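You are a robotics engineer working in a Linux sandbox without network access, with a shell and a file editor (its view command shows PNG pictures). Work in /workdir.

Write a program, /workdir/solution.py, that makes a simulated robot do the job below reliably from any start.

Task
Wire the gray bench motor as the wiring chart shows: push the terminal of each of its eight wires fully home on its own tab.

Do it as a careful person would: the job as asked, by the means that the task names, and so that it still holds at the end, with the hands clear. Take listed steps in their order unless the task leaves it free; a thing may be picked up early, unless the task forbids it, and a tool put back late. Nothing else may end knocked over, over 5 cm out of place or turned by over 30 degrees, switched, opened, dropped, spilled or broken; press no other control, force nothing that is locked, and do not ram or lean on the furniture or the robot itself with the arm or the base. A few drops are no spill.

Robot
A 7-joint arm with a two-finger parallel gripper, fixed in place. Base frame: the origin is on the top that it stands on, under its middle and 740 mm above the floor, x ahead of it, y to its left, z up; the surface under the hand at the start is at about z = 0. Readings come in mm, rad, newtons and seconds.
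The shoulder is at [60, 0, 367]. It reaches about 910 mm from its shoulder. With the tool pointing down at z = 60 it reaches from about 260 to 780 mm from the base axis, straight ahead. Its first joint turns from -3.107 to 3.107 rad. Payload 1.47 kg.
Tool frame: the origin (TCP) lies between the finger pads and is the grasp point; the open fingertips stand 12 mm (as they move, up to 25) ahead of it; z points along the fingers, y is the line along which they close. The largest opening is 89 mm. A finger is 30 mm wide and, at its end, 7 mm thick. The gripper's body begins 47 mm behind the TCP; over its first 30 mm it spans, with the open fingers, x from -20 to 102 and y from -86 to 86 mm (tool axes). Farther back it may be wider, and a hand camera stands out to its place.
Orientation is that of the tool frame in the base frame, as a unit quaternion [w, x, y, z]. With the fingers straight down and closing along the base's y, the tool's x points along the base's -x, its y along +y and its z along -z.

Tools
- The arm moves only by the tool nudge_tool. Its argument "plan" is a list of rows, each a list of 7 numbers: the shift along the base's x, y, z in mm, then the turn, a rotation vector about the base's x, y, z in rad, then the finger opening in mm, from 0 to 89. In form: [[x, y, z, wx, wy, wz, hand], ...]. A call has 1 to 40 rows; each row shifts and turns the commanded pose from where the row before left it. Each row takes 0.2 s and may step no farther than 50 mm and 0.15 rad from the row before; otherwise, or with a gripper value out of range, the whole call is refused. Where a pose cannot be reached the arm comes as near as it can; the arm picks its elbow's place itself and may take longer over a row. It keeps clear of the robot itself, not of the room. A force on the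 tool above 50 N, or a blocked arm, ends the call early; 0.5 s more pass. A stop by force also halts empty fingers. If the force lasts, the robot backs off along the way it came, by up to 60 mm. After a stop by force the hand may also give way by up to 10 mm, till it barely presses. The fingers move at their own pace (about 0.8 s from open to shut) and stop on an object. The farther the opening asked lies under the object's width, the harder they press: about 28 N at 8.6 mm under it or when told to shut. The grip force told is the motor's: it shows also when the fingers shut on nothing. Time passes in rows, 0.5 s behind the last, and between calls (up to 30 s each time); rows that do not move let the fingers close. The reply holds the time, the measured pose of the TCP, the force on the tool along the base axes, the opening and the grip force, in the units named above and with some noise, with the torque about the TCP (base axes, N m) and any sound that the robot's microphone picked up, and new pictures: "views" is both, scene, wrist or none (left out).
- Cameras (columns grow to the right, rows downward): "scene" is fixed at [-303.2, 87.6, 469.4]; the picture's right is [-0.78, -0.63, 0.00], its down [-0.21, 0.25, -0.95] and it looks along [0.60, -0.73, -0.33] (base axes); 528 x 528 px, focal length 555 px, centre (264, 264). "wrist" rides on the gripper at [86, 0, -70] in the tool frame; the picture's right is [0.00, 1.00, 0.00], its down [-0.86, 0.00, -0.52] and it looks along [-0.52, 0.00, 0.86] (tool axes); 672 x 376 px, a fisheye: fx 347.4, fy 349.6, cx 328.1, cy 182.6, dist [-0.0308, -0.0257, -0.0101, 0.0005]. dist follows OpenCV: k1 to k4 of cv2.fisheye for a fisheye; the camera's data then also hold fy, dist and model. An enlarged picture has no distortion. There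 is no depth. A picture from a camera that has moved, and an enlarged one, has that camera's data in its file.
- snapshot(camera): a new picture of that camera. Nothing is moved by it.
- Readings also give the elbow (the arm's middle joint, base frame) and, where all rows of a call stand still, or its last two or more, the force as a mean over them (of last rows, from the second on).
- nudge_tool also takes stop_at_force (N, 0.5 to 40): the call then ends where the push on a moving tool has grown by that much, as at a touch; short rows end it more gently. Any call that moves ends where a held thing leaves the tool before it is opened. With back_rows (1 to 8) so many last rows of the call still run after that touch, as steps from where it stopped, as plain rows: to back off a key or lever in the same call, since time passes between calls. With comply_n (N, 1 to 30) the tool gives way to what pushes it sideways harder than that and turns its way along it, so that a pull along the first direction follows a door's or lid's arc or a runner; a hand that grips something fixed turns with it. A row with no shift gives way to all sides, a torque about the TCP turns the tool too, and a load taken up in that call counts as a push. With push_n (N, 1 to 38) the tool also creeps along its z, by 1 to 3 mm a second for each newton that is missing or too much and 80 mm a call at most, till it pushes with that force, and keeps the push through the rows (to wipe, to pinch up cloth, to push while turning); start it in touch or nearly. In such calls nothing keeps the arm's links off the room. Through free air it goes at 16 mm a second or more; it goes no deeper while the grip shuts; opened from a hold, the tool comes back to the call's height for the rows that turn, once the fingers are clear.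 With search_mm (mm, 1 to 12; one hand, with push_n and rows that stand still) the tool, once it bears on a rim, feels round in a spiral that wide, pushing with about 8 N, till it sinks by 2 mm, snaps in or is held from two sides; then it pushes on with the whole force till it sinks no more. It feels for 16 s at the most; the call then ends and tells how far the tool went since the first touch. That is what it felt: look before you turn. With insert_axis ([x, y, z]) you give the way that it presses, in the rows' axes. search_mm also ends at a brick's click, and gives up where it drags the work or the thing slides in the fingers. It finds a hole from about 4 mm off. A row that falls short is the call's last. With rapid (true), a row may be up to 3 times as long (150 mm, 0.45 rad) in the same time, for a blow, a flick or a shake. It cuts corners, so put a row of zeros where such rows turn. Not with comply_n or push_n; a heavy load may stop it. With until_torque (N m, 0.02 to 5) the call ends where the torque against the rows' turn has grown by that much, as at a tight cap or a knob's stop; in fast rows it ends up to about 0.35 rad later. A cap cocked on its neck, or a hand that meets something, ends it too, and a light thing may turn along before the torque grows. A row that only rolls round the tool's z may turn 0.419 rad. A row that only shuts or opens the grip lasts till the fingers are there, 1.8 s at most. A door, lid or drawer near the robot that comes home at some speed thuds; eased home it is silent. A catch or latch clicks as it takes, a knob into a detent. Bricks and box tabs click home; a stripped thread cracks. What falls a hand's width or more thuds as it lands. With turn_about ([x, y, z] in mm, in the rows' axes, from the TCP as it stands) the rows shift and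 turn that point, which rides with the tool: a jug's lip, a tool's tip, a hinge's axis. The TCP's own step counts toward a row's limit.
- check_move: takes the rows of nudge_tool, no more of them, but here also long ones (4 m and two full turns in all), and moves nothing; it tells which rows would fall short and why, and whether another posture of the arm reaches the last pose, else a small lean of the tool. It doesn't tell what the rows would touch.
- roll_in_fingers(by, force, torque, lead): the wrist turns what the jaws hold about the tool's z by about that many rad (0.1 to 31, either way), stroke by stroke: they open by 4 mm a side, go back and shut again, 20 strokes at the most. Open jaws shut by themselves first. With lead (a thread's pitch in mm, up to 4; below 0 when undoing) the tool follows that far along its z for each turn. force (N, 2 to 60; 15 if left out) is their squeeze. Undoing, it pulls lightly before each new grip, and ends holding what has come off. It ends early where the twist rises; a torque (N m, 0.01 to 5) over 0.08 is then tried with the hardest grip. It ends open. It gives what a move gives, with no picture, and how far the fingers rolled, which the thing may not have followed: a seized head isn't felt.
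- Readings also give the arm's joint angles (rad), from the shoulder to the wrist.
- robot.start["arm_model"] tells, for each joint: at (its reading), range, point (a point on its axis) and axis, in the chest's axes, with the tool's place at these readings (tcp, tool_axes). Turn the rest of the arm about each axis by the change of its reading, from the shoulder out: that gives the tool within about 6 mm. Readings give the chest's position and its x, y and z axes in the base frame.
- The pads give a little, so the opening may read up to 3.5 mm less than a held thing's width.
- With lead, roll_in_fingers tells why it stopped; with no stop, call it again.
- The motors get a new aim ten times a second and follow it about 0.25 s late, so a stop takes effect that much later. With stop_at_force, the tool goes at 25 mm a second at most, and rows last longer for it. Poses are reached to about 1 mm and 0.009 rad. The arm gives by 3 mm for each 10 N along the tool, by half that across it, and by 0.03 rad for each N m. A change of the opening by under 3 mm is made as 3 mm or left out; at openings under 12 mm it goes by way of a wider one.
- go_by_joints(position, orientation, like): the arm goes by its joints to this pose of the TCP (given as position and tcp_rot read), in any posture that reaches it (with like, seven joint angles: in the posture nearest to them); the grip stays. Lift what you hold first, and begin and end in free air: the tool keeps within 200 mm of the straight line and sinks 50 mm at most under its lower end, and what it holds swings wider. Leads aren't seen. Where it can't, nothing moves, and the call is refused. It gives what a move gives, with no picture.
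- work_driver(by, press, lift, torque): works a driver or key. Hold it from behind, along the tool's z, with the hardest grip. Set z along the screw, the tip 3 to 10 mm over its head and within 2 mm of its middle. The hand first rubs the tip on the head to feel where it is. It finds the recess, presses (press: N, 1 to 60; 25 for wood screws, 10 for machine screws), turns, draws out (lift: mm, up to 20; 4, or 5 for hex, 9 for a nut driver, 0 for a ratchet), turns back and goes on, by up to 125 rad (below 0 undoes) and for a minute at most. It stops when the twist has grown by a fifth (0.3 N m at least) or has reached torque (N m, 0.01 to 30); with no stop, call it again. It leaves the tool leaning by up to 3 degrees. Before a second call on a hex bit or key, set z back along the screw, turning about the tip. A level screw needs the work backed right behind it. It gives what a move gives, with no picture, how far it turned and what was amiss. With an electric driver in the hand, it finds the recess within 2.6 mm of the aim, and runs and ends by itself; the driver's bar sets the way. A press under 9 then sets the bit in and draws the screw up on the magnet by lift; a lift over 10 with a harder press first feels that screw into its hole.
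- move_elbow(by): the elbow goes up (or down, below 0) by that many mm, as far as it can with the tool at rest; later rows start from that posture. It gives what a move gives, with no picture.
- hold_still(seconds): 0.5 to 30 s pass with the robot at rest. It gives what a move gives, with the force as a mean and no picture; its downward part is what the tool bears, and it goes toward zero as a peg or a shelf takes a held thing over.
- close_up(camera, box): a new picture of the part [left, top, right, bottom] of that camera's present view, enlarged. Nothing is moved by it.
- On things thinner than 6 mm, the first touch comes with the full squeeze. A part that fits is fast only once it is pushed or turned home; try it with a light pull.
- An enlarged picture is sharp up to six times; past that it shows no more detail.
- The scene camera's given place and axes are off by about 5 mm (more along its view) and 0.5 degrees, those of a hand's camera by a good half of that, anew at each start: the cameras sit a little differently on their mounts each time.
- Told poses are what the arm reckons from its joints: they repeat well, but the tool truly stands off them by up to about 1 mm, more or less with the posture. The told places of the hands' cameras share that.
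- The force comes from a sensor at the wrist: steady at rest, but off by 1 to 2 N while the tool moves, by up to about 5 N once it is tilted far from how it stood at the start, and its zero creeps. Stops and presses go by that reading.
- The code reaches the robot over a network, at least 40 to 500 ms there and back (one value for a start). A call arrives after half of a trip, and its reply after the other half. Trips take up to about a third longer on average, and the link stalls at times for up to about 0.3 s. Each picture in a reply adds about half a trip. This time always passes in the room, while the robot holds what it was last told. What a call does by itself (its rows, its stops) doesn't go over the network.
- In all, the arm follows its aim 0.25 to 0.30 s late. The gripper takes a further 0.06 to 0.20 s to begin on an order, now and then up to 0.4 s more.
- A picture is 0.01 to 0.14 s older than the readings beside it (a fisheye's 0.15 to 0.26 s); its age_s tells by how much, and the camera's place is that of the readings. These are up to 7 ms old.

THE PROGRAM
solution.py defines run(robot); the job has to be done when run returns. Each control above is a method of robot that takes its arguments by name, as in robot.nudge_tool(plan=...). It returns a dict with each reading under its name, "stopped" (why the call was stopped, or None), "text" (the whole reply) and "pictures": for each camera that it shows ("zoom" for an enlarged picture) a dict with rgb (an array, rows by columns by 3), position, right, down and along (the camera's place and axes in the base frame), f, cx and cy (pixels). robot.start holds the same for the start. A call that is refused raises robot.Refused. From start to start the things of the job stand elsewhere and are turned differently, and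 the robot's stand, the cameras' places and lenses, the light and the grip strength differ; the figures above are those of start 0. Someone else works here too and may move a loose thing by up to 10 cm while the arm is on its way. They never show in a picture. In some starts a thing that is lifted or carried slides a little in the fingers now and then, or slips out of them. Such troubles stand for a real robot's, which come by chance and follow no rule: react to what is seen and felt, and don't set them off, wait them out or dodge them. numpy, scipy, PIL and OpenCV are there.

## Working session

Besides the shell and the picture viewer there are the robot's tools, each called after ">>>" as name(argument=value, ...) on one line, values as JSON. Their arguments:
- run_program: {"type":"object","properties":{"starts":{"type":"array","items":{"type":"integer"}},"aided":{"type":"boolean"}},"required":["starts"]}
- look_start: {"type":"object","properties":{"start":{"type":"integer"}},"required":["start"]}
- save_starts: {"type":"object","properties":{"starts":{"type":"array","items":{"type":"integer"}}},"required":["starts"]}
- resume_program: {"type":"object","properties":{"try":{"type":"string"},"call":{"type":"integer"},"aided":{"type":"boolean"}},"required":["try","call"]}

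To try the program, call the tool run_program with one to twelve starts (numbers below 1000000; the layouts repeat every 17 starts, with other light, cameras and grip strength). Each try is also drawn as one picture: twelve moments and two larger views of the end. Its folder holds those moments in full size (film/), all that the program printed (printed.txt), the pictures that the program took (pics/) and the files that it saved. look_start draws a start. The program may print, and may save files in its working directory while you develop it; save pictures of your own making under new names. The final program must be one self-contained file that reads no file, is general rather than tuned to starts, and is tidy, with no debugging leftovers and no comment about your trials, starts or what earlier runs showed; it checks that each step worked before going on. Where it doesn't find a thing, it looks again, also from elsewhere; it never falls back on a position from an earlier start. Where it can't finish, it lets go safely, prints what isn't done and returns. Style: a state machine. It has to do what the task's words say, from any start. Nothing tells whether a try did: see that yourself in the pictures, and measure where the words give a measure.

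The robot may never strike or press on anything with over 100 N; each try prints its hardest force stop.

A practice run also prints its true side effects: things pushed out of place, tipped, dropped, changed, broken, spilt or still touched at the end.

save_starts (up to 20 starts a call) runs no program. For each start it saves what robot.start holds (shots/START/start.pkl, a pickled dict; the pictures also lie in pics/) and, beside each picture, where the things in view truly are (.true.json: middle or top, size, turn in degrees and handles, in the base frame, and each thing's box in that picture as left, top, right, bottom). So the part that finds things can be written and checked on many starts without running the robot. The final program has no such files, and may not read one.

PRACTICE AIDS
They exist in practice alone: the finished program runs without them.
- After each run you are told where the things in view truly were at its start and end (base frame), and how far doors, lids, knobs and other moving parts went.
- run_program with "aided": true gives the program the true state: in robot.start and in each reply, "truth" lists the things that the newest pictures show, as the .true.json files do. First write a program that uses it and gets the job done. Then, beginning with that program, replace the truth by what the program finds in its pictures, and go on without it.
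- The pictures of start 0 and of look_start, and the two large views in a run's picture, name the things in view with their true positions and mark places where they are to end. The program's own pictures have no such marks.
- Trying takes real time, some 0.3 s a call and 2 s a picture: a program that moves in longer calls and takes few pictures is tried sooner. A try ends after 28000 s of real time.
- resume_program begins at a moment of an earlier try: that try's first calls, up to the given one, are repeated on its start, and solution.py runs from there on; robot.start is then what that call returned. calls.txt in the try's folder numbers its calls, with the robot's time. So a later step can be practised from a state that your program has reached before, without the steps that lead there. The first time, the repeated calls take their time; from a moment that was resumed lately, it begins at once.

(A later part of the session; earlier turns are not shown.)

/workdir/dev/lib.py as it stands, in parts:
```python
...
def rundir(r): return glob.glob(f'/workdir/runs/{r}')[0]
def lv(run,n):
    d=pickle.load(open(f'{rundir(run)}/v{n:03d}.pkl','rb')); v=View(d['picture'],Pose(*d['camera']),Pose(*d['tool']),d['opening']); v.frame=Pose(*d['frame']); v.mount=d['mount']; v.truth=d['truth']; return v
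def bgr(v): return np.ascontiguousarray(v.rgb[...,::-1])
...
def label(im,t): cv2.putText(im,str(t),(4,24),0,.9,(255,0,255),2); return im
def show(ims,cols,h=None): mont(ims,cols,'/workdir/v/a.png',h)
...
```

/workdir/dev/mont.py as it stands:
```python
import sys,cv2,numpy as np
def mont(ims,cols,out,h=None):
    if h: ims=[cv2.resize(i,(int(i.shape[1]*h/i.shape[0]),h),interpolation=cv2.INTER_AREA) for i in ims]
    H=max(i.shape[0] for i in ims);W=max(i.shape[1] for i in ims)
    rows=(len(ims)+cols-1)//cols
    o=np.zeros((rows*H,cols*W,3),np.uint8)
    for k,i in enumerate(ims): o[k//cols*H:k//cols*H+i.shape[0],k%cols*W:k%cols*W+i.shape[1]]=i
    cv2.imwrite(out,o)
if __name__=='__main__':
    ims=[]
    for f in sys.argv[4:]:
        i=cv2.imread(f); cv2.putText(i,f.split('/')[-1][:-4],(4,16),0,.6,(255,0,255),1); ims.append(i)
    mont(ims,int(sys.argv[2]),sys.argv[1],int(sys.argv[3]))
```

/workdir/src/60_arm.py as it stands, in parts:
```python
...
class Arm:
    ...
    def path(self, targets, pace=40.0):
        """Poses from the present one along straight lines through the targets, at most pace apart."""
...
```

```bash
cd /workdir && cat src/20_motor.py src/30_colours.py src/40_terminals.py
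```

```text
# ---------------------------------------------------------------- finding the motor

def wire_fans(views):
    """Places on the table where thin lines of several wire colours lie together, the likeliest first."""
    cell, cells = 15.0, 120
    seen = np.zeros((3, cells, cells), np.float32)
    for view in views:
        rgb = cv2.GaussianBlur(view.rgb.astype(np.float32), (0, 0), 0.6) + 8
        for channel, lead in enumerate((1.9, 1.12, 1.35)):
            mask = (rgb[..., channel] > lead * np.delete(rgb, channel, 2).max(2)).astype(np.uint8)
            wide = cv2.dilate(cv2.erode(mask, disc(3)), disc(12))
            places = view.on_level(np.argwhere(mask > wide)[:, ::-1] + 0.5, 2.0)
            index = np.floor(places[:, :2] / cell + cells / 2).astype(int)
            index = index[((index >= 0) & (index < cells)).all(1)]
            seen[channel, index[:, 1], index[:, 0]] = 1
    nearby = [cv2.filter2D(layer, -1, disc(150 / cell).astype(np.float32)) for layer in seen]
    score = cv2.GaussianBlur(np.prod(np.clip(nearby, 0.5, np.reshape([8, 40, 30], (3, 1, 1))), axis=0), (0, 0), 3)
    places = (peaks(score, 12, 20, 3) - cells / 2) * cell
    return [place for place in places if 250 < np.linalg.norm(place) < 760]


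def brassiness(view):
    rgb = view.rgb.astype(np.float32)
    return (rgb[..., 0] + rgb[..., 1]) / 2 - rgb[..., 2]


def brass_spots(view, scale):
    """How much each pixel looks like the middle of a brass piece of a tab's size."""
    smooth = cv2.GaussianBlur(brassiness(view), (0, 0), 2.2 * scale)
    size = 2 * int(7.5 * scale) + 1
    spots = cv2.morphologyEx(smooth, cv2.MORPH_TOPHAT, np.ones((size, size), np.uint8))
    return np.where(view.covered(view.hand()), 0, spots).astype(np.float32)


def find_board(view):
    """The motor frame from the pattern of the tabs in a picture taken from above, or None."""
    scale = view.picture['f'] / (view.camera.p[2] - TABS[:, 2].mean())
    spots = peaks(brass_spots(view, scale), 8 * scale, 14, 90)
    best, best_score = None, 5.0
    for left, right in ((0, 3), (0, 2), (1, 3), (4, 6), (5, 7)):
        places = view.on_level(spots, TABS[left, 2])
        spans = np.linalg.norm(places[:, None] - places[None], axis=2)
        for i, j in np.argwhere(abs(spans / (TABS[left, 1] - TABS[right, 1]) - 1) < 0.07):
            R = turn('z', bearing(places[i] - places[j]) - 90)
            frame = Pose((places[i] + places[j] - R @ (TAB_MIDDLES[left] + TAB_MIDDLES[right])) / 2, R)
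            if frame.inverse()(view.camera.p)[0] > -20:
                continue
            misses = np.linalg.norm(view.project(frame(TAB_MIDDLES))[:, None] - spots, axis=2).min(1) / scale
            score = np.exp(-(misses / 3.5) ** 2).sum()
            if score > best_score:
                best, best_score = frame, score
    note('find_board', round(best_score, 2), len(spots))  #DEV
    return best


class Calibration:
    """Fits the motor frame and the error of the wrist camera's mount to the outlines of tabs and fingers."""

    SOLIDS = [shape + foot for foot in TABS for shape in (TAB_PLATE, TAB_BLADE)]
    # Expected sizes of the unknowns: frame shift and turn, mount shift and turn, swelling of outlines.
    SPREAD = np.array([30, 30, 0.3, 0.001, 0.001, 0.2, 4, 4, 6, 0.015, 0.015, 0.015, 0.3])

    def __init__(self, frame):
        self.first_guess = frame
        self.unknowns = np.zeros(13)
        self.told, self.edges, self.fingers = [], [], []

    @property
    def frame(self):
        return self.first_guess.varied(self.unknowns[:6])

    @property
    def mount(self):
        return self.unknowns[6:12]

    def _corrected(self, told):
        back = self.frame.inverse()
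        return View(told.picture, back @ told.camera.varied(self.mount), back @ told.tool, told.opening)

    def _measure(self, told, reach, shift=0.0):
        view = self._corrected(told)
        points, normals = outline(view, self.SOLIDS, [TAB_STRAP, *view.hand()], gap=2.0)
        scale = view.scale(TABS.mean(0))
        pixels, slope = falling_edges(brassiness(view), view.project(points) + shift, normals, reach * scale)
        sharp = slope > 6
        return points[sharp], normals[sharp] / scale, pixels[sharp]

    def _misses(self, unknowns):
        back = self.first_guess.varied(unknowns[:6]).inverse()
        return [edge_misses(told, back @ told.camera.varied(unknowns[6:12]), *edges) + unknowns[12]
                for told, edges in zip(self.told, self.edges)]

    def _solve(self):
        def residuals(unknowns):
            fingers = [4 * softened(edge_misses(told, told.camera.varied(unknowns[6:12]), *edges), 0.3)
                       for told, edges in self.fingers]
            return np.concatenate([*(softened(misses, 0.15) for misses in self._misses(unknowns)),
                                   *fingers, unknowns / self.SPREAD])
        self.unknowns = least_squares(residuals, self.unknowns, x_scale=self.SPREAD, max_nfev=25).x

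    def add_board(self, told):
        """Takes in a view, posed as the robot told it; returns whether the tabs were found in it."""
        view = self._corrected(told)
        scale = view.scale(TABS.mean(0))
        steps = np.arange(-16, 16.1, 0.5) * scale
        shifts = np.stack(np.meshgrid(steps, steps), -1).reshape(-1, 1, 2)
        match = np.sqrt(sample(brass_spots(view, scale), view.project(TAB_MIDDLES) + shifts)).sum(1)
        before = self.unknowns
        self.told.append(told)
        self.edges.append(self._measure(told, 2.0, shifts[match.argmax()]))
        for reach in (1.2, 0.6):
            self._solve()
            self.edges[-1] = self._measure(told, reach)
        self._solve()
        misses = abs(self._misses(self.unknowns)[-1])
        note('calib', len(misses), np.round([np.median(abs(m)) for m in self._misses(self.unknowns)], 3), np.round(self.unknowns * np.r_[1, 1, 1, 57.3, 57.3, 57.3, 1, 1, 1, 57.3, 57.3, 57.3, 1], 2))  #DEV
        if (misses < 0.25).sum() > max(60, 0.6 * len(misses)):
            return True
        del self.told[-1], self.edges[-1]
        self.unknowns = before
        return False

    def add_fingers(self, told):
        """Takes in a view of the nearly shut fingers before the table; returns whether their edges were found."""
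        told = View(told.picture, told.tool.inverse() @ told.camera, opening=told.opening)
        half = told.opening / 2
        flanks = [([15, side * (half + 7.2), z], [side, 0]) for side in (1, -1) for z in np.linspace(14, 20, 12)]
        tips = [([15, side * (half + y), 23.7], [0, -1]) for side in (1, -1) for y in np.linspace(3.8, 5.8, 12)]
        points, normals = (np.array(part, float) for part in zip(*flanks, *tips))
        scale = told.scale(points[0])
        pixels, slope = falling_edges(-told.rgb.mean(2), told.project(points, told.camera.varied(self.mount)),
                                      normals, 1.8 * scale)
        sharp = slope > 5
        self.fingers.append((told, (points[sharp], normals[sharp] / scale, pixels[sharp])))
        self._solve()
        note('fingers', sharp.sum(), edge_misses(told, told.camera.varied(self.mount), *self.fingers[-1][1])[::6], np.round([np.median(abs(m)) for m in self._misses(self.unknowns)], 3), np.round(self.unknowns * np.r_[1, 1, 1, 57.3, 57.3, 57.3, 1, 1, 1, 57.3, 57.3, 57.3, 1], 2))  #DEV
        return sharp.mean() > 0.5


# ---------------------------------------------------------------- the chart and its colours

def read_swatches(view):
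    """The paper's colour and those of the chart's eight patches in the order of TABS, or None."""
    smooth = cv2.GaussianBlur(view.rgb.astype(np.float32), (0, 0), 1.0)
    contrast = cv2.morphologyEx(smooth, cv2.MORPH_GRADIENT, disc(1)).max(2)
    count, labels, stats, middles = cv2.connectedComponentsWithStats((contrast < 12).astype(np.uint8), connectivity=4)
    patches = []
    for label in np.nonzero((stats[:, 4] > 600) & (stats[:, 4] < 12000))[0]:
        sides = cv2.minAreaRect(np.argwhere(labels == label).astype(np.float32))[1]
        if stats[label, 4] > 0.85 * sides[0] * sides[1] and max(sides) < 1.7 * min(sides):
            patches.append(label)
    patches = [label for label in patches if 0.6 < stats[label, 4] / np.median(stats[patches, 4]) < 1.6]
    if len(patches) != len(TABS):
        return None
    rays = view.rays(middles[patches])
    leftward, upward = (rays[:, 1:] / rays[:, :1]).T
    order = [k for row in np.argsort(upward).reshape(2, 4) for k in sorted(row, key=lambda k: -leftward[k])]
    inside = np.isin(labels, patches).astype(np.uint8)
    paper = np.median(smooth[cv2.dilate(inside, disc(12)) > cv2.dilate(inside, disc(5))], axis=0)
    return paper, np.array([np.median(smooth[labels == patches[k]], axis=0) for k in order])


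class Palette:
    """Tells for each pixel whose tab's colour it has."""

    TABLE = len(TABS)

    def __init__(self, paper, swatches, table):
        self.white = paper / paper.mean()
        paints, table = swatches / paper * 190, table / self.white
        shades = [(self.TABLE, table * light * [warmth, 1, 1 / warmth])
                  for light in (0.2, 0.3, 0.45, 0.6, 0.8, 1.0, 1.3) for warmth in (0.97, 1.01, 1.05)]
        shades += [(self.TABLE, np.hypot(table, glare)) for glare in (70, 110)]
        for tab, paint in enumerate(paints):
            looks = [np.hypot(paint, gloss) for gloss in (0, 25, 45, 65)]
            looks += [paint * light * [warmth, 1, 1 / warmth] for light in (0.5, 0.7, 1.0) for warmth in (1.0, 1.1)]
            shades += [(tab, look * share + 0.8 * table * (1 - share)) for look in looks for share in (1.0, 0.8, 0.6)]
        self.owners = np.array([owner for owner, _ in shades], np.uint8)
        self.tree = cKDTree(self._tones(np.array([shade for _, shade in shades])))
        self.vivid = np.nonzero(np.linalg.norm(self._tones(paints)[:, :2], axis=1) > 0.65)[0]
        self.dark = np.nonzero(paints.max(1) < 135)[0]

    @staticmethod
    def _tones(rgb):
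        level = np.log(rgb + 12)
        return np.stack([level[..., 0] - level[..., 1], level[..., 2] - level[..., 1], 0.3 * level.max(-1)], -1)

    @lru_cache(maxsize=8)
    def labels(self, view):
        smooth = cv2.GaussianBlur(view.rgb.astype(np.float32), (0, 0), 0.8)
        labels = self.owners[self.tree.query(self._tones(smooth / self.white))[1]]
        # The blurred rim of a vivid thing looks like one of the dull colours.
        vivid = np.isin(labels, self.vivid).astype(np.uint8)
        labels[cv2.dilate(vivid, disc(2)) > vivid] = self.TABLE
        return labels


# ---------------------------------------------------------------- finding terminals and wires

class Silhouette:
    """The pixels of one colour in one view."""

    def __init__(self, view, palette, tab, near):
        self.view, self.scale = view, view.scale(near)
        mask = (palette.labels(view) == tab).astype(np.float32)
        self.mask = cv2.GaussianBlur(cv2.morphologyEx(mask, cv2.MORPH_CLOSE, disc(0.9 * self.scale)), (0, 0), 1.0)
        # The shaded sides of a dark thing show no colour, so its outline is taken from the brightness.
        self.figure = view.rgb[..., 1].astype(np.float32) / -90 if tab in palette.dark else self.mask

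    def edges(self, pose, reach):
        """The terminal's outline in its own frame, its normals, and where and how sharply the picture has it."""
        points, normals = outline(self.view, [pose(SLEEVE), pose(BARREL)], self.view.hand(), 0.6 * self.scale)
        pixels, slope = falling_edges(self.figure, self.view.project(points), normals, reach * self.scale)
        return pose.inverse()(points), normals / self.scale, pixels, slope > 0.035

    def agreement(self, pose):
        """The share of the terminal's outline that is in the picture, times the share that has its colour."""
        points, _, pixels, sharp = self.edges(pose, 1.0)
        close = np.linalg.norm(self.view.project(pose(points)) - pixels, axis=1) < 1.0 + 0.3 * self.scale
        inside = pose([[x, y, 0] for x in (1, 4, 7, 10) for y in (-2, 2)] + [[x, 0, 0] for x in (-8, -5)])
        return (close & sharp).sum() / max(len(close), 40) * sample(self.mask, self.view.project(inside)).mean()


ANY_POSE = np.array([20, 20, 20, 1.0, 1.0, 1.0])
LYING_POSE = np.array([20, 20, 0.02, 0.002, 0.002, 1.0])
RAISED_POSE = np.array([20, 20, 0.2, 0.05, 0.05, 1.0])
HELD_POSE = np.array([20, 2.0, 0.3, 0.002, 1.0, 0.1])


def fit_terminal(silhouettes, guess, spread, reaches=(3.0, 2.0, 1.2, 0.8)):
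    """The pose near the guess that fits the silhouettes best, and how well it agrees with them (0 to 1)."""
    unknowns, spread = np.zeros(7), np.r_[spread, 0.7]
    for reach in reaches:
        edges = [silhouette.edges(guess.varied(unknowns), reach) for silhouette in silhouettes]

        def residuals(values):
            back = guess.varied(values).inverse()
            misses = [edge_misses(seen.view, back @ seen.view.camera, *edge)[sharp] + values[6] / seen.scale
                      for seen, (*edge, sharp) in zip(silhouettes, edges)]
            return np.r_[softened(np.concatenate(misses), reach / 4), 0.5 * values / spread]
        unknowns = least_squares(residuals, unknowns, x_scale=[1, 1, 1, 0.1, 0.1, 0.1, 1], max_nfev=12).x
    pose = guess.varied(unknowns)
    return pose, float(np.mean([silhouette.agreement(pose) for silhouette in silhouettes]))


def lying(place, heading):
    """The pose of a terminal flat on the table."""
    return Pose([place[0], place[1], HALF_HEIGHT], turn('z', heading))


def attitude(terminal):
    """A terminal's heading, the rise of its mouth, and its roll; upside down is as good as upright."""
    heading, dip, roll = Rotation.from_matrix(terminal.R).as_euler('ZYX', degrees=True)
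    return heading, -dip, wrapped(2 * roll) / 2


def fit_loose(silhouettes, guess):
    """Like fit_terminal, but takes the terminal to lie flat unless the pictures speak against it."""
    free, free_agreement = fit_terminal(silhouettes, guess, ANY_POSE)
    flat, flat_agreement = fit_terminal(silhouettes, lying(free.p, attitude(free)[0]), LYING_POSE, (2.0, 1.2, 0.8))
    return (flat, flat_agreement) if flat_agreement > free_agreement - 0.15 else (free, free_agreement)


class Survey:
    """What lies on a stretch of bench: the places that have one colour in all of several views."""

    STEP = 2.0

    def __init__(self, views, palette, region):
        self.views, self.palette = views, palette
        spans = [np.arange(low, high, self.STEP) for low, high in zip(region[0], [*region[-1][:2], 90])]
        self.grid = np.stack(np.meshgrid(*spans, indexing='ij'), -1) + self.STEP / 2
        colours, sightings = np.full(self.grid.shape[:3], 255, np.uint8), 0
        for view in views:
            labels = palette.labels(view)
            bits = sum(cv2.dilate((labels == tab).astype(np.uint8), disc(1)) << tab for tab in range(len(TABS)))
            bits[view.covered(view.hand() + [corners(box) for box in MOTOR_BOXES], 6)] = 255
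            pixels = np.clip(view.project(self.grid) + 1, 0, [view.width + 1, view.height + 1]).astype(int)
            bits = np.pad(bits, 1, constant_values=255)[pixels[..., 1], pixels[..., 0]]
            colours, sightings = colours & bits, sightings + (bits != 255)
        self.filled = [((colours >> tab) & 1 == 1) & (sightings >= 2) for tab in range(len(TABS))]
        self.points = [self.grid[filled] for filled in self.filled]

    def narrow(self, view):
        """Drops the places that a further view shows to be empty."""
        shown = (self.palette.labels(view) != Palette.TABLE) | view.covered(view.hand(), 6)
        self.points = [points[sample(shown, view.project(points), 1.0) > 0] for points in self.points]

    def terminal(self, tab):
        """The pose of the loose terminal of this tab's colour, or None."""
        bulk = ndimage.uniform_filter(self.filled[tab].astype(np.float32), (5, 5, 3))
        best, best_agreement = None, 0.45
        for _ in range(4):
            if bulk.max() < 0.5 or best_agreement > 0.75:
                break
            thickest = self.grid[np.unravel_index(bulk.argmax(), bulk.shape)]
            lump = np.linalg.norm(self.grid - thickest, axis=-1) < 14
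            sleeve = self.grid[lump & (bulk > 0.85 * bulk.max())].mean(0)
            bulk[lump] = 0
            silhouettes = [Silhouette(view, self.palette, tab, sleeve) for view in self.views]
            for guess in self._guesses(silhouettes, sleeve):
                pose, agreement = fit_loose(silhouettes, guess)
                if agreement > best_agreement:
                    best, best_agreement = pose, agreement
                if best_agreement > 0.8:
                    break
        self.agreement = best_agreement  #DEV
        return best

    @staticmethod
    def _guesses(silhouettes, sleeve):
        """The likeliest rough poses of a terminal whose sleeve is about here."""
        inside = [[x, y, 0] for x in (0, 5, 11) for y in (-3.5, 3.5)] + [[x, 0, 0] for x in range(-17, -2, 2)]
        outside = [[x, y, 0] for x in (-12, -8) for y in (-6.5, 6.5)] + [[18, y, 0] for y in (-3, 0, 3)]
        weights = np.r_[np.ones(len(inside)), -np.ones(len(outside))]
        guesses = [Pose(sleeve, turn('z', heading) @ turn('y', pitch)) @ Pose([-5, 0, 0])
                   for heading in range(0, 360, 10) for pitch in (0, -25, 25, 50)]
        scores = [sum(sample(silhouette.mask, silhouette.view.project(guess(inside + outside))) @ weights
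                      for silhouette in silhouettes) - 4 * abs(guess.R[2, 0]) for guess in guesses]
        best = guesses[int(np.argmax(scores))]
        return [best @ Pose(R=turn('x', roll)) for roll in (0, 60, -60)]
```

```bash
cd /workdir && for s in 0 4 9 10; do echo "=== $s"; grep -v "view [0-9]" runs/016_start$s/log.txt | tail -26 | cut -c1-190 | grep -v "File\|^    "; done
```

```text
=== 0
   c143 n3 w0 [-29.4 -14.4  78.1] yaw-0.1 tilt-0.3 F [-10.7   1.7   2.2] 10.7 27.4 j7=1.58  
   c144 n3 w0 [-28.9 -14.5  78.2] yaw-0.5 tilt-0.6 F [-13.5  -0.8  -0.3] 10.7 27.7 j7=1.60  
   c145 n3 w0 [-28.  -14.7  78.2] yaw-0.2 tilt-0.2 F [-17.2   2.1   1.6] 10.7 28.0 j7=1.59  
   c146 n3 w0 [-22.4 -14.5  77.5] yaw-0.0 tilt0.1 F [-14.7  -1.   -0.4] 10.5 27.5 j7=1.59 snap 
   c147 n3 w0 [-22.3 -14.7  77.5] yaw0.1 tilt-0.0 F [-18.2  -0.2  -0.5] 10.5 27.9 j7=1.60  
   c148 n4 w0 [-22.3 -14.8  77.5] yaw0.2 tilt0.1 F [-3.3  0.9  0.7] 10.5 27.8 j7=1.59  
   c149 n1 w0 [-22.4 -14.8  77.4] yaw0.2 tilt0.3 F [ 1.4 -1.  -0.9] 10.5 27.7 j7=1.59  
[250s c149] pushed True [ 3.13  0.31 -1.03] [ 3.13  0.21 -1.03] pull 4.7 -0.1
   c150 n1 w0 [-22.4 -14.7  77.4] yaw0.1 tilt0.2 F [-2.   0.3  0.6] 10.5 27.4 j7=1.59  
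[251s c150] == release 2
   c151 n1 w16 [-22.  -15.6  77.8] yaw0.1 tilt0.2 F [-2.6 -0.5  0.4] 15.5 0.0 j7=1.59  
   c152 n3 w16 [-24.5 -12.7  82.8] yaw0.1 tilt-0.3 F [  1.5   0.5 -13. ] 16.0 0.3 j7=1.60  
[253s c152] Traceback (most recent call last):
<run_path>.Blocked: the arm fell short of its aim

[253s c152] END cpu 83.840805309
=== 4
   c141 n5 w89 [-194.3   -0.2  194.9] yaw0.1 tilt7.0 F [-0.3  0.2 -0.3] 88.8 0.0 j7=1.22  
[242s c143] loose {0: (-206, -50, 3, 89, 0, 0), 1: (-102, -75, 3, 92, 0, 0), 2: (-71, -123, 6, 92, 15, 20), 3: (-83, -25, 3, 86, 0, 0), 4: (-102, 86, 3, -83, 0, 0), 5: (-77, 76, 3, -105, 0, 
[242s c143] == choose 2
[242s c143] costs {2: 27.6, 3: 40.0, 1: 80.0, 0: 120.0}
[242s c143] plan 2 True (28, 14, array([  1.34, -34.97,   0.  ]))
[242s c143] == approach 2
   c144 n14 w30 [ -70.6 -155.3  149.6] yaw92.3 tilt15.1 F [ 0.  -0.5  0.5] 30.4 0.0 j7=0.04  
   c145 n4 w30 [ -69.2 -155.7   82.5] yaw92.3 tilt15.1 F [ 0.  -0.2 -0.1] 30.4 0.0 j7=0.04  
[254s c147] close look [ -71.8  -122.99    5.9 ] [91.4 14.5 21.2] [-0.46  0.25  0.25] 0.92
[254s c147] plan 2 True (22, 19, array([  0.87, -34.99,   0.  ]))
[254s c147] == pick 2
   c148 n1 w19 [ -73.3 -179.9   78.3] yaw91.5 tilt14.7 F [ 0.1 -0.2 -0.1] 19.2 0.0 j7=0.16  
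[256s c148] Traceback (most recent call last):
<run_path>.Blocked: the arm fell short of its aim

[256s c148] END cpu 24.24524585
=== 9
   c13 n10 w89 [-75.   54.6 120.2] yaw-35.0 tilt0.3 F [ 0.2 -0.3  0. ] 88.9 0.1 j7=2.50  
[18s c15] calib 701 [0.08 0.06 0.1 ] [-3.01 -2.35  0.   -0.01  0.02 -0.28 -1.41  1.74  2.52  0.25 -0.19  0.32 -0.  ]
   c16 n5 w89 [-49.9   5.5 100.1] yaw0.5 tilt-0.3 F [-0.1 -0.3 -0.2] 88.9 0.0 j7=1.97  
[21s c18] calib 563 [0.08 0.08 0.11 0.06] [-2.98 -2.3   0.   -0.02  0.02  0.1  -2.4   1.52  2.59  0.19 -0.04 -0.02  0.01]
   c19 n4 w89 [-55.    4.6  90. ] yaw-0.0 tilt25.2 F [-0.4  0.   0.2] 88.9 0.0 j7=1.48  
[24s c21] calib 544 [0.08 0.08 0.1  0.06 0.06] [-2.98 -2.3  -0.15 -0.02  0.02  0.03 -2.29  1.57  2.79  0.21 -0.05  0.03  0.01]
   c22 n7 w17 [-150.8   -0.5  200.4] yaw-0.2 tilt-19.9 F [-0.1 -0.3 -0.5] 17.1 0.1 j7=2.07  
[27s c24] fingers 48 [-0.06 -0.06 -0.12 -0.13  0.07  0.06 -0.95 -0.97] [0.07 0.23 0.14 0.07 0.06] [-3.   -1.65 -0.37  0.01  0.02 -0.11 -1.31  1.64  3.21  0.25 -0.11  0.16 -0.  ]
[29s c26] == read_chart None
   c27 n9 w89 [-169.2   -0.4  300.3] yaw0.3 tilt44.7 F [-0.4  0.2  0.1] 88.9 0.0 j7=1.14  
[32s c29] == survey None
   c30 n10 w89 [-57.8 -80.  224. ] yaw-0.1 tilt-21.4 F [-0.7  0.  -0.6] 88.9 0.1 j7=2.02  
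[35s c30] Traceback (most recent call last):
<run_path>.Blocked: the arm fell short of its aim

[35s c30] END cpu 2.376185386
=== 10
   c57 n4 w35 [-88.6  79.3  56.9] yaw1.7 tilt24.1 F [ 0.4 -0.1 -0.2] 34.8 0.1 j7=0.07  
   c58 n5 w35 [-125.6   78.1  139.3] yaw1.7 tilt24.1 F [ 1.  -0.2 -0.3] 34.8 0.0 j7=-0.34  
[78s c58] == survey 5
   c59 n7 w89 [-51.6 -84.8 219.6] yaw-0.0 tilt-24.9 F [-0.1  0.1 -0. ] 88.8 0.1 j7=-0.44  
   c62 n5 w89 [-52.1  85.5 219.9] yaw-0.1 tilt-25.1 F [0. 0. 0.] 88.8 0.1 j7=-0.04  
   c65 n5 w89 [-195.    -0.   194.9] yaw-0.0 tilt7.1 F [ 0.4 -0.1  0. ] 88.8 0.1 j7=-0.86  
[88s c67] loose {0: (-187, -30, 3, 88, 0, 0), 1: (-115, -48, 3, 87, 0, 0), 2: (-54, -35, 3, 93, 0, 0), 3: (-86, -41, 3, 84, 0, 0), 4: (-107, 32, 3, -86, 0, 0), 5: (-81, 67, 3, -116, 0, 0), 6
[88s c67] == choose 5
[88s c67] rest [-5. 85. 39.] (array([-72.5 ,  99.66,  25.8 ]), -116)
[88s c67] plan 5 False (2, 19, array([0., 0., 0.]))
[88s c67] == approach 5
   c68 n34 w30 [-104.1   61.9  160.7] yaw-169.9 tilt1.4 F [ 0.4 -0.2  0. ] 29.5 0.0 j7=-3.06  
[102s c68] Traceback (most recent call last):
<run_path>.Blocked: the arm fell short of its aim

[102s c68] END cpu 15.913780329
```

```bash
cd /workdir && ls runs/016_start9 | head -30; tail -3 runs/016_start9/calls.txt | cut -c1-600; echo; tail -2 runs/016_start4/calls.txt | cut -c1-600; echo; sed -n '/c120 /,/c143 /p' runs/016_start0/log.txt | grep -v "view [0-9]" | cut -c1-200
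```

```text
calls.txt
film
film.png
log.txt
pics
printed.txt
solution.py
v001.pkl
v002.pkl
v003.pkl
v004.pkl
v005.pkl
v006.pkl
v007.pkl
v008.pkl
v009.pkl
v010.pkl
v011.pkl
28 32.1 s hold_still
29 32.2 s close_up
30 35.0 s nudge_tool

147 254.1 s close_up
148 256.4 s nudge_tool

   c120 n5 w89 [-195.1   -0.4  196. ] yaw0.1 tilt7.1 F [-0.2  0.1  0.1] 88.8 0.0 j7=1.26  
[195s c122] loose {0: (-187, -82, 3, 97, 0, 0), 1: (-113, -33, 3, 96, 0, 0), 2: (-69, 11, 3, 61, 0, 0), 4: (-87, 74, 4, 74, -20, -81), 5: (-77, 116, 8, -146, 4, 41), 6: (-136, -92, 3, 98, 0, 0), 7: (-
[195s c122] == choose 5
[195s c122] costs {2: 0.0, 1: 40.0, 0: 80.0}
[195s c122] plan 2 True (0, 17, array([0., 0., 0.]))
[195s c122] == approach 2
   c123 n10 w30 [-76.    0.5 149.3] yaw60.9 tilt0.1 F [-0.1 -0.3 -0.2] 30.0 0.1 j7=0.63  
   c124 n4 w30 [-74.6   1.1  80.7] yaw61.4 tilt-0.5 F [-0.3 -0.1  0.2] 30.0 0.0 j7=0.58  
[220s c126] close look [-70.48  13.04   3.3 ] [61.6 -0.   0. ] [-0.99  1.67 -0.  ] 0.89
[220s c126] plan 2 True (0, 17, array([0., 0., 0.]))
[220s c126] == pick 2
   c127 n1 w17 [-75.8   2.7  76. ] yaw61.3 tilt-0.0 F [-0.1 -0.   0. ] 16.8 0.0 j7=0.56  
   c128 n5 w17 [-76.5   2.2  36.1] yaw61.8 tilt0.2 F [-0.2 -0.1  0.2] 16.8 0.2 j7=0.54  
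   c130 n3 w17 [-76.6   2.   26.8] yaw61.8 tilt0.2 F [-0.3 -0.4 -0.3] 16.8 0.1 j7=0.53  
   c131 n10 w17 [-75.9   2.3  25. ] yaw61.9 tilt0.3 F [-0.3  0.1 -0.1] 16.8 0.0 j7=0.53  stopped in row 6: the force on the tool changed by as much as was aske
   c132 n1 w17 [-76.6   2.8  25.8] yaw61.8 tilt0.2 F [-0.3  0.1 -0. ] 16.8 0.0 j7=0.53  
[229s c132] down [-0.4   0.29  0.02]
   c133 n1 w0 [-76.7   2.8  25.8] yaw61.8 tilt0.2 F [-0.3  0.  -0.1] 10.7 28.4 j7=0.53  
[230s c133] == carry 2
   c134 n3 w0 [-76.1   3.3  55.5] yaw61.8 tilt0.2 F [-0.3 -0.  -0.4] 10.7 28.4 j7=0.55  
[232s c136] hold [-11.9    0.    22.56] [-13.16   0.18  22.57] [61.1 -0.1  0.1] 0.04 ('TRUE', array([-9.68, -0.21, 20.24]), 85)
   c137 n12 w0 [-75.6 -15.4 107.1] yaw-0.1 tilt-0.1 F [-0.3 -0.1 -0.4] 10.7 27.7 j7=1.51  
   c138 n5 w0 [-41.3 -14.9  78.6] yaw-0.1 tilt-0.3 F [-0.4  0.1 -0.3] 10.7 28.2 j7=1.56  
[238s c140] hold [-11.9    0.    22.56] [-13.16   0.12  22.56] [ 1.5 -4.1  0.2] 0.33 ('TRUE', array([-10.43,  -1.16,  20.44]), 84)
[238s c140] == push 2
   c141 n1 w0 [-37.9 -14.8  78.5] yaw0.2 tilt0.3 F [-0.3 -0.  -0.3] 10.7 28.0 j7=1.55  
   c142 n7 w0 [-30.  -14.7  78.2] yaw0.1 tilt-0.0 F [-7.8  3.1  2.1] 10.7 27.4 j7=1.57  
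   c143 n3 w0 [-29.4 -14.4  78.1] yaw-0.1 tilt-0.3 F [-10.7   1.7   2.2] 10.7 27.4 j7=1.58  
```

```bash
cd /workdir && grep -v "view [0-9]" runs/016_start6/log.txt | grep "^\[" | grep -v "calib\|== \(approach\|pick\|carry\|push\|release\|choose\|survey\|withdraw\)" | cut -c1-260
```

```text
[0s c0] == find_motor None
[4s c5] find_board 7.82 36
[27s c24] fingers 48 [0.12 0.1  0.08 0.09 0.02 0.02 0.04 0.03] [0.07 0.07 0.15 0.06 0.1 ] [ 0.2  -3.49 -0.4   0.    0.02 -0.54 -3.12 -2.26 -2.77 -0.25  0.02 -0.01 -0.02]
[28s c26] == read_chart None
[43s c38] loose {0: (-196, -33, 3, 87, 0, 0), 1: (-81, -65, 4, -97, 4, -75), 2: (-47, -53, 3, 95, 0, 0), 3: (-77, -93, 3, 87, 0, 0), 4: (-81, 40, 3, -95, 0, 0), 5: (-54, 99, 3, -84, 0, 0), 6: (-128, -32, 3, 91, 0, 0), 7: (-185, 66, 3, -84, 0, 0)}
[43s c38] rest [ -5. -69.  39.] (array([-100.7 ,   -0.69,   26.62]), 5)
[43s c38] plan 2 False (72, 35.0, array([0., 0., 0.]))
[56s c42] close look [-47.5  -53.03   3.3 ] [95.7 -0.   0. ] [-0.42 -0.19  0.  ] 0.94
[56s c42] rest [ -5. -69.  39.] (array([-100.68,   -0.87,   26.62]), 6)
[56s c42] plan 2 False (72, 35.0, array([0., 0., 0.]))
[63s c46] down [-0.8  -0.6   0.76]
[64s c47] == set_down 2
[67s c50] devlook ('TRUE', array([-7.45,  0.23, 23.39]), 97)
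[72s c54] devlook ('TRUE', array([-6.63, -0.32, 22.95]), 97)
[86s c66] loose {0: (-196, -33, 3, 86, 0, 0), 1: (-94, -41, 3, 86, 0, 0), 2: (-78, -17, 3, 92, 0, 0), 3: (-89, -78, 3, 91, 0, 0), 4: (-81, 40, 3, -95, 0, 0), 5: (-54, 99, 3, -85, 0, 0), 6: (-128, -32, 3, 91, 0, 0), 7: (-185, 66, 3, -84, 0, 0)}
[86s c66] rest [-5. 89. 41.] (array([-114.9 ,   91.95,   25.8 ]), -95)
[86s c66] plan 4 False (12, 17, array([-0.92, -9.96,  0.  ]))
[103s c70] close look [-80.65  40.15   3.3 ] [-95.4  -0.   -0. ] [ 0.08 -0.16 -0.  ] 0.93
[103s c70] rest [-5. 89. 41.] (array([-114.86,   91.94,   25.8 ]), -95)
[103s c70] plan 4 False (12, 17, array([-0.95, -9.95,  0.  ]))
[112s c76] down [ 0.08 -0.24 -0.03]
[114s c78] == set_down 4
[117s c81] devlook ('TRUE', array([-11.26,  -0.23,  22.4 ]), 90)
[122s c85] devlook ('TRUE', array([-10.58,   0.72,  21.8 ]), 90)
[143s c97] loose {0: (-196, -33, 3, 87, 0, 0), 1: (-94, -41, 3, 86, 0, 0), 2: (-78, -17, 3, 92, 0, 0), 3: (-89, -78, 3, 91, 0, 0), 4: (-120, 70, 3, -109, 0, 0), 5: (-54, 99, 3, -85, 0, 0), 6: (-128, -32, 3, 91, 0, 0), 7: (-185, 67, 3, -86, 0, 0)}
[143s c97] costs {3: 261.4, 1: 469.6, 0: 120.0}
[143s c97] plan 0 True (0, 17, array([0., 0., 0.]))
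[155s c101] close look [-195.85  -33.29    3.3 ] [86.4  0.   0. ] [ 0.52 -0.22  0.  ] 0.95
[155s c101] plan 0 True (0, 17, array([0., 0., 0.]))
[164s c107] down [-0.77 -0.22 -0.08]
[168s c111] hold [-11.91   0.    24.02] [-12.15  -0.88  24.04] [86.9  1.7 -0.2] 0.63 ('TRUE', array([-11.78,  -0.79,  23.6 ]), 90)
[175s c115] hold [-11.91   0.    24.02] [-12.98   0.12  24.03] [ 0.4  4.7 -0.4] 0.29 ('TRUE', array([-12.89,   0.64,  23.15]), 92)
[186s c123] pushed True [-0.3   0.01  0.07] [-0.6   0.01 -0.13] pull 3.4 -0.2
[201s c136] loose {1: (-94, -34, 3, 88, 0, 0), 2: (-78, -17, 3, 92, 0, 0), 3: (-89, -78, 3, 90, 0, 0), 4: (-120, 70, 3, -109, 0, 0), 5: (-54, 99, 3, -85, 0, 0), 6: (-128, -31, 3, 91, 0, 0), 7: (-185, 67, 3, -86, 0, 0)}
[201s c136] costs {3: 261.0}
[201s c136] plan 3 True (221, 14, array([  0.08, -10.  ,   0.  ]))
[217s c140] close look [-88.79 -78.23   3.3 ] [90.4  0.   0. ] [-0.14 -0.09  0.  ] 0.79
[217s c140] plan 3 True (203, 14, array([  0.06, -10.  ,   0.  ]))
[224s c145] down [ 0.17 -0.07  4.67]
[240s c156] loose {1: (-94, -34, 3, 88, 0, 0), 2: (-78, -17, 3, 92, 0, 0), 3: (-89, -78, 3, 89, 0, 0), 4: (-120, 70, 3, -109, 0, 0), 5: (-54, 99, 3, -85, 0, 0), 6: (-128, -32, 3, 91, 0, 0), 7: (-185, 67, 3, -87, 0, 0)}
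[240s c156] costs {3: 263.8}
[240s c156] plan 3 True (224, 14, array([ -0.11, -10.  ,   0.  ]))
[256s c160] close look [-88.63 -78.27   3.3 ] [90.3  0.   0. ] [-0.02 -0.12  0.  ] 0.8
[256s c160] plan 3 True (206, 14, array([0., 0., 0.]))
[264s c165] down [-0.52  0.18  4.47]
[279s c176] loose {1: (-93, -34, 3, 89, 0, 0), 2: (-78, -17, 3, 92, 0, 0), 3: (-88, -78, 3, 89, 0, 0), 4: (-120, 70, 3, -109, 0, 0), 5: (-54, 99, 3, -85, 0, 0), 6: (-128, -32, 3, 91, 0, 0), 7: (-185, 67, 3, -86, 0, 0)}
[279s c176] costs {3: 313.4}
[279s c176] plan 3 True (273, 14, array([ -0.22, -10.  ,   0.  ]))
[293s c180] close look [-88.33 -78.03   3.3 ] [89.6  0.   0. ] [-0.22  0.39  0.  ] 0.77
[293s c180] plan 3 True (242, 14, array([ -0.06, -10.  ,   0.  ]))
[302s c186] down [-0.72 -0.76  4.67]
[316s c197] loose {1: (-93, -33, 3, 89, 0, 0), 2: (-78, -18, 3, 92, 0, 0), 3: (-88, -78, 4, 90, 2, 6), 4: (-120, 70, 3, -109, 0, 0), 5: (-54, 99, 3, -85, 0, 0), 6: (-128, -32, 3, 91, 0, 0), 7: (-185, 67, 3, -87, 0, 0)}
[316s c197] costs {3: 295.4}
[316s c197] plan 3 True (255, 14, array([0., 0., 0.]))
[330s c201] close look [-88.24 -78.99   4.33] [90.5  1.4  5.2] [-0.08 -0.91 -0.02] 0.84
[330s c201] plan 3 True (232, 14, array([  0.08, -10.  ,   0.  ]))
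[339s c207] down [ 0.06 -0.75  3.35]
[353s c218] loose {1: (-93, -33, 3, 88, 0, 0), 2: (-78, -17, 3, 91, 0, 0), 3: (-87, -78, 3, 89, 0, 0), 4: (-120, 70, 3, -109, 0, 0), 5: (-54, 99, 3, -85, 0, 0), 6: (-128, -31, 3, 92, 0, 0), 7: (-185, 67, 3, -87, 0, 0)}
[353s c218] costs {3: 255.0}
[353s c218] plan 3 True (215, 14, array([0., 0., 0.]))
[367s c222] close look [-87.48 -78.4    3.3 ] [89.1 -0.   0. ] [-0.15 -0.15  0.  ] 0.86
[367s c222] plan 3 True (193, 14, array([ -0.15, -10.  ,   0.  ]))
[376s c228] down [ 0.54 -0.7   3.17]
[381s c233] hold [-11.81   0.    25.92] [-16.63  -0.97  25.92] [93.3  1.   0. ] 0.57 ('TRUE', array([-16.34,   0.09,  25.48]), 91)
[388s c237] hold [-11.81   0.    25.92] [-17.43   0.27  25.93] [2.5 5.4 0. ] 0.47 ('TRUE', array([-17.1 ,   0.91,  25.4 ]), 91)
[398s c244] pushed True [-4.5  -0.09  0.08] [-4.5  -0.09  0.18] pull 3.6 -0.1
[413s c257] loose {1: (-93, -28, 3, 85, 0, 0), 2: (-77, -18, 3, 91, 0, 0), 4: (-120, 70, 3, -109, 0, 0), 5: (-54, 99, 3, -85, 0, 0), 6: (-128, -32, 3, 91, 0, 0), 7: (-185, 67, 3, -86, 0, 0)}
[413s c257] costs {}
[413s c257] rest [ -5. -69.  39.] (array([-76.09,  16.05,  29.49]), -29)
[413s c257] plan 2 False (81, 35.0, array([0., 0., 0.]))
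[424s c261] close look [-76.92 -17.58   3.3 ] [90.3  0.   0. ] [0.08 0.16 0.  ] 0.85
[424s c261] rest [ -5. -69.  39.] (array([-72.01,  13.73,  28.71]), -30)
[424s c261] plan 2 False (79, 35.0, array([0., 0., 0.]))
[430s c265] down [-0.46  0.06  0.77]
[432s c266] == set_down 2
[434s c269] devlook ('TRUE', array([ 9.46, -0.07, 20.51]), 107)
[439s c273] devlook ('TRUE', array([ 9.26,  0.55, 20.42]), 107)
[455s c285] loose {1: (-93, -28, 3, 86, 0, 0), 2: (-71, -2, 3, 76, 0, 0), 4: (-120, 70, 3, -109, 0, 0), 5: (-54, 99, 3, -85, 0, 0), 6: (-126, -31, 1, 93, 3, -72), 7: (-185, 67, 3, -87, 0, 0)}
[455s c285] costs {1: 105.4}
[455s c285] plan 1 True (65, 14, array([0., 0., 0.]))
[463s c289] close look [-93.26 -27.67   3.3 ] [86.5  0.  -0. ] [ 0.13 -0.11  0.  ] 0.9
[463s c289] plan 1 True (55, 14, array([0., 0., 0.]))
[472s c295] down [-0.39 -0.25  0.96]
[476s c299] hold [-12.45   0.    23.68] [-11.78  -0.81  23.68] [85.9  1.6  0.1] 0.23 ('TRUE', array([-11.96,  -0.05,  23.03]), 91)
[483s c303] hold [-12.45   0.    23.68] [-12.6   -0.04  23.69] [-0.1  4.8  0.1] 0.31 ('TRUE', array([-12.3 ,   0.43,  23.95]), 91)
[494s c311] pushed True [ 0.14 -0.09  0.01] [ 0.14 -0.19  0.01] pull 4.3 -0.2
[511s c324] loose {2: (-70, -2, 3, 74, 0, 0), 4: (-120, 70, 3, -109, 0, 0), 5: (-54, 99, 3, -85, 0, 0), 6: (-131, -31, 5, 92, 0, -89), 7: (-185, 67, 3, -87, 0, 0)}
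[511s c324] costs {2: 56.0}
[511s c324] plan 2 True (56, 17, array([0., 0., 0.]))
[519s c328] close look [-69.78  -1.98   3.3 ] [75.2  0.   0. ] [-0.07  0.24  0.  ] 0.88
[519s c328] plan 2 True (44, 17, array([0., 0., 0.]))
[527s c334] down [-0.25 -0.7   2.77]
[531s c338] hold [-12.57   0.    25.38] [-13.04  -0.99  25.39] [74.2  0.7 -0.2] 0.18 ('TRUE', array([-13.36,  -0.45,  25.31]), 90)
[538s c342] hold [-12.57   0.    25.38] [-14.11  -0.27  25.39] [-1.4  0.3  0.3] 0.39 ('TRUE', array([-13.15,   0.27,  25.33]), 90)
[549s c350] pushed True [-0.34 -0.39  0.32] [-0.44 -0.39  0.22] pull 5.3 -0.2
[564s c363] loose {4: (-120, 70, 3, -109, 0, 0), 5: (-54, 99, 3, -85, 0, 0), 6: (-131, -32, 5, 93, 0, -82), 7: (-185, 67, 3, -86, 0, 0)}
[564s c363] costs {5: 11.2, 4: 40.0, 6: 273.8, 7: 120.0}
[564s c363] plan 5 True (11, 19, array([0., 0., 0.]))
[574s c367] close look [-54.16  98.17   3.3 ] [-84.9  -0.   -0. ] [ 0.07 -0.5   0.  ] 0.97
[574s c367] plan 5 True (11, 19, array([0., 0., 0.]))
[582s c373] down [ 0.33 -0.23  0.27]
[586s c377] hold [11.52  0.   22.91] [16.33 -1.03 22.91] [-84.4  13.7  -0.3] 0.25 ('TRUE', array([11.37, -0.35, 22.65]), 91)
[594s c381] hold [11.52  0.   22.91] [10.61 -0.9  22.91] [-0.8 11.2  0.2] 0.0 ('TRUE', array([11.7 ,  0.01, 22.1 ]), 93)
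[605s c389] pushed True [-0.2  -0.09 -0.62] [-0.2  -0.49 -0.52] pull 5.2 -0.2
[624s c402] loose {4: (-120, 70, 3, -109, 0, 0), 6: (-128, -32, 3, 91, 0, 0), 7: (-185, 67, 3, -87, 0, 0)}
[624s c402] costs {4: 0.0, 6: 316.0, 7: 80.0}
[624s c402] plan 4 True (0, 17, array([0., 0., 0.]))
[634s c406] close look [-119.5    69.47    3.3 ] [-109.1   -0.     0. ] [ 0.46 -0.48  0.  ] 0.95
[634s c406] plan 4 True (0, 17, array([0., 0., 0.]))
[643s c412] down [ 0.29 -0.29  0.15]
[646s c416] hold [11.67  0.   23.37] [ 9.98 -0.86 23.35] [-110.    -2.1   -0. ] 0.68 ('TRUE', array([10.12,  0.02, 21.97]), 92)
[655s c420] hold [11.67  0.   23.37] [11.21 -0.2  23.34] [-1.8 -2.  -0.1] 0.77 ('TRUE', array([10.81, -0.19, 21.64]), 92)
[666s c428] pushed True [ 0.74  0.01 -0.98] [ 0.74 -0.09 -0.88] pull 4.9 -0.2
[686s c441] loose {6: (-128, -31, 3, 91, 0, 0), 7: (-185, 67, 3, -87, 0, 0)}
[686s c441] costs {6: 278.8, 7: 40.0}
[686s c441] plan 7 True (0, 17, array([0., 0., 0.]))
[695s c445] close look [-184.06   65.98    3.3 ] [-86.4   0.   -0. ] [ 0.93 -0.94  0.  ] 0.97
[695s c445] plan 7 True (0, 17, array([0., 0., 0.]))
[704s c451] down [0.32 0.65 1.02]
[708s c455] hold [11.39  0.   23.73] [11.29 -0.84 23.73] [-85.   -1.6  -0.1] 0.53 ('TRUE', array([10.05, -0.54, 23.1 ]), 90)
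[716s c459] hold [11.39  0.   23.73] [12.34 -0.52 23.72] [-0.  -1.1 -0.2] 0.54 ('TRUE', array([10.9 , -0.62, 23.7 ]), 92)
[728s c468] pushed True [ 0.07  0.01 -0.24] [-0.13 -0.09 -0.34] pull 4.2 -0.2
[747s c481] loose {6: (-128, -32, 3, 91, 0, 0)}
[747s c481] costs {6: 276.0}
[747s c481] plan 6 True (276, 17, array([0., 0., 0.]))
[756s c485] close look [-127.52  -31.93    3.3 ] [91.7  0.  -0. ] [ 0.52 -0.29  0.  ] 0.42
[756s c485] plan 6 True (256, 14, array([-1.04, 34.98,  0.  ]))
[763s c490] down [0.02 0.15 2.85]
[770s c495] hold [-11.79   0.    26.5 ] [-1.18  1.16 26.49] [ 91.6 -16.4   0. ] 0.02 ('TRUE', array([15.66, -0.51, 26.18]), 89)
[777s c499] hold [-11.79   0.    26.5 ] [ 0.7   0.04 26.5 ] [-0.4 14.5  0.2] 0.02 ('TRUE', array([15.75,  0.28, 25.97]), 89)
[797s c513] pushed False [ 9.86 -0.39  0.  ] [ 9.76 -0.39  0.2 ] pull 2.5 -1.6
[802s c517] == inspect 6
[805s c520] END cpu 94.986520767
```

```bash
cd /workdir && grep -B1 "hold \[" runs/016_start6/log.txt | grep view | tr '\n' ' '; echo; grep -B1 "close look" runs/016_start6/log.txt | grep view | tr '\n' ' '; cat > dev/t1.py <<'E'
import sys; sys.path.insert(0,'/workdir/dev')
from lib import *
import re
def views_before(run,pat):
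    L=open(rundir(run)+'/log.txt').read().splitlines(); out=[]; last=None
    for l in L:
        m=re.search(r'\] view (\d+)',l)
        if m: last=int(m.group(1))
        elif pat in l: out.append(last)
    return out
if __name__=='__main__':
    run=sys.argv[1]; ns=views_before(run,sys.argv[2])
    show([label(bgr(lv(run,n)),n) for n in ns],int(sys.argv[3]),int(sys.argv[4]))
E
python dev/t1.py 016_start6 "hold [" 4 330
```

```text
[168s c111] view 28 [175s c115] view 29 [381s c233] view 50 [388s c237] view 51 [476s c299] view 62 [483s c303] view 63 [531s c338] view 68 [538s c342] view 69 [586s c377] view 74 [594s c381] view 75 [646s c416] view 80 [655s c420] view 81 [708s c455] view 86 [716s c459] view 87 [770s c495] view 92 [777s c499] view 93 
[56s c42] view 15 [103s c70] view 21 [155s c101] view 27 [217s c140] view 33 [256s c160] view 37 [293s c180] view 41 [330s c201] view 45 [367s c222] view 49 [424s c261] view 55 [463s c289] view 61 [519s c328] view 67 [574s c367] view 73 [634s c406] view 79 [695s c445] view 85 [756s c485] view 91 
```

View /workdir/v/a.png

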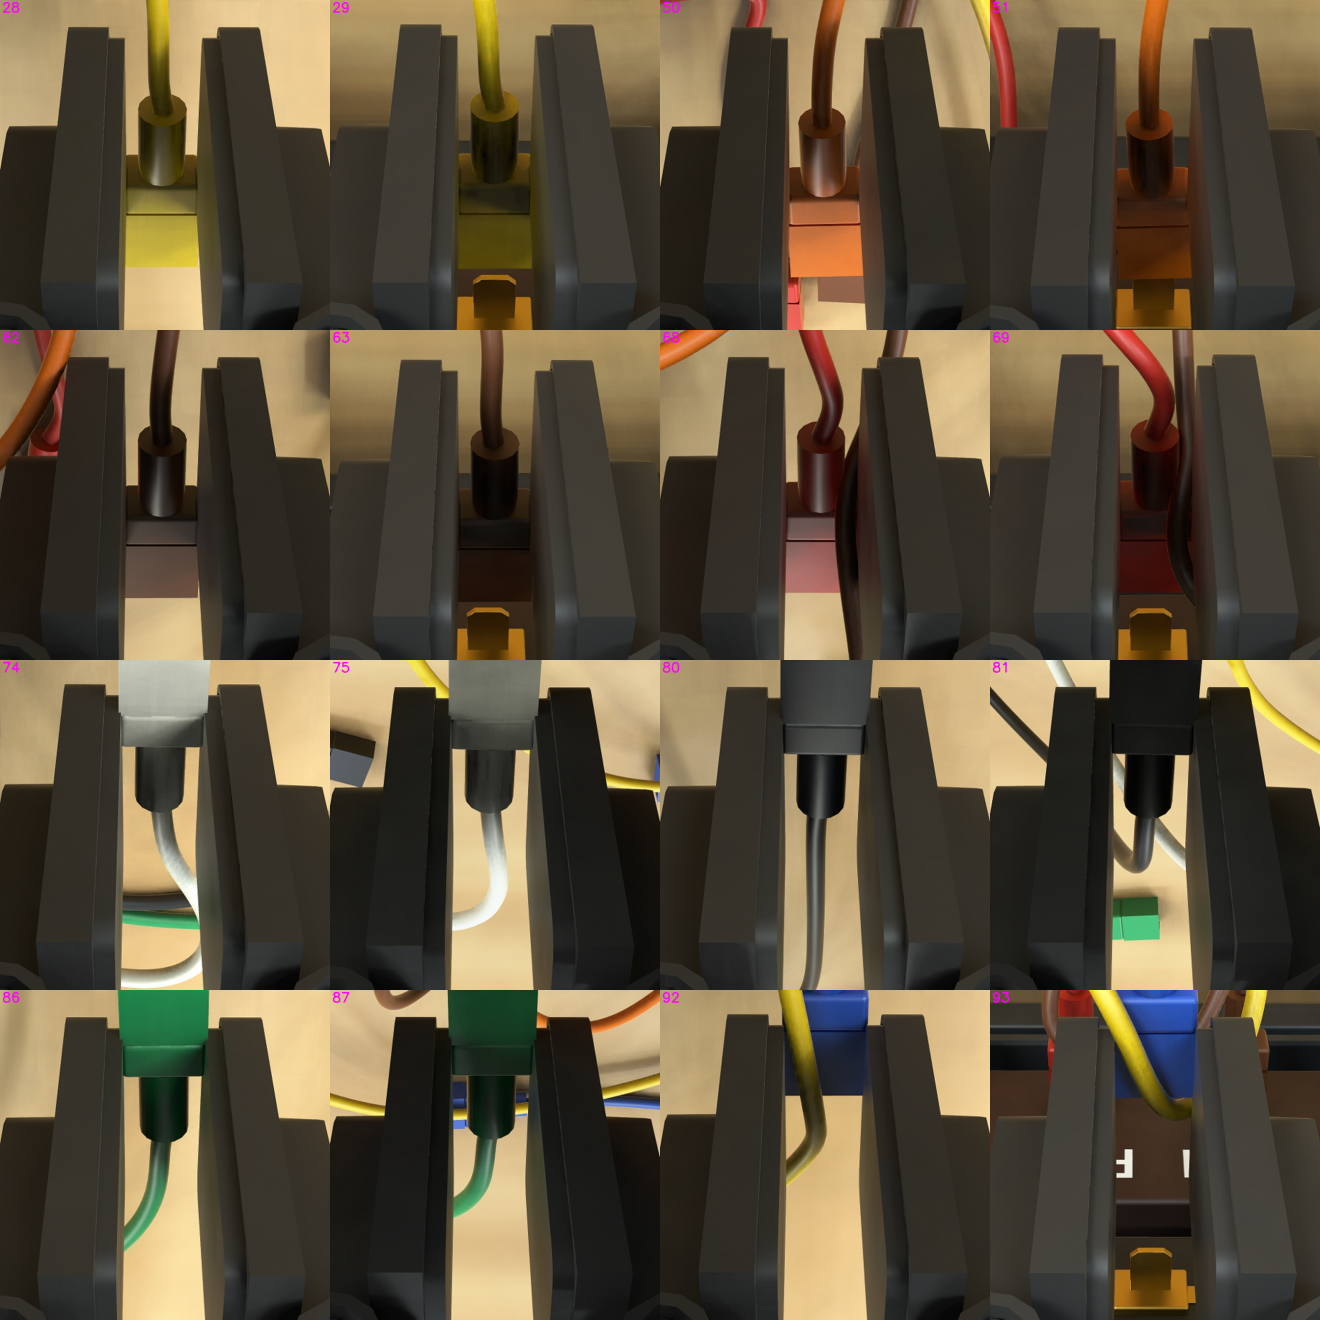

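```bash
cd /workdir && python - <<'E'
import sys; sys.path.insert(0,'/workdir/dev')
from lib import *
run='016_start6'
show([label(np.ascontiguousarray(bgr(lv(run,n))[::-1,::-1]),n) for n in (14,20,32,33,54,66,67,72,90,91,94,88)],4,400)
E
```

```text
(no output)
```

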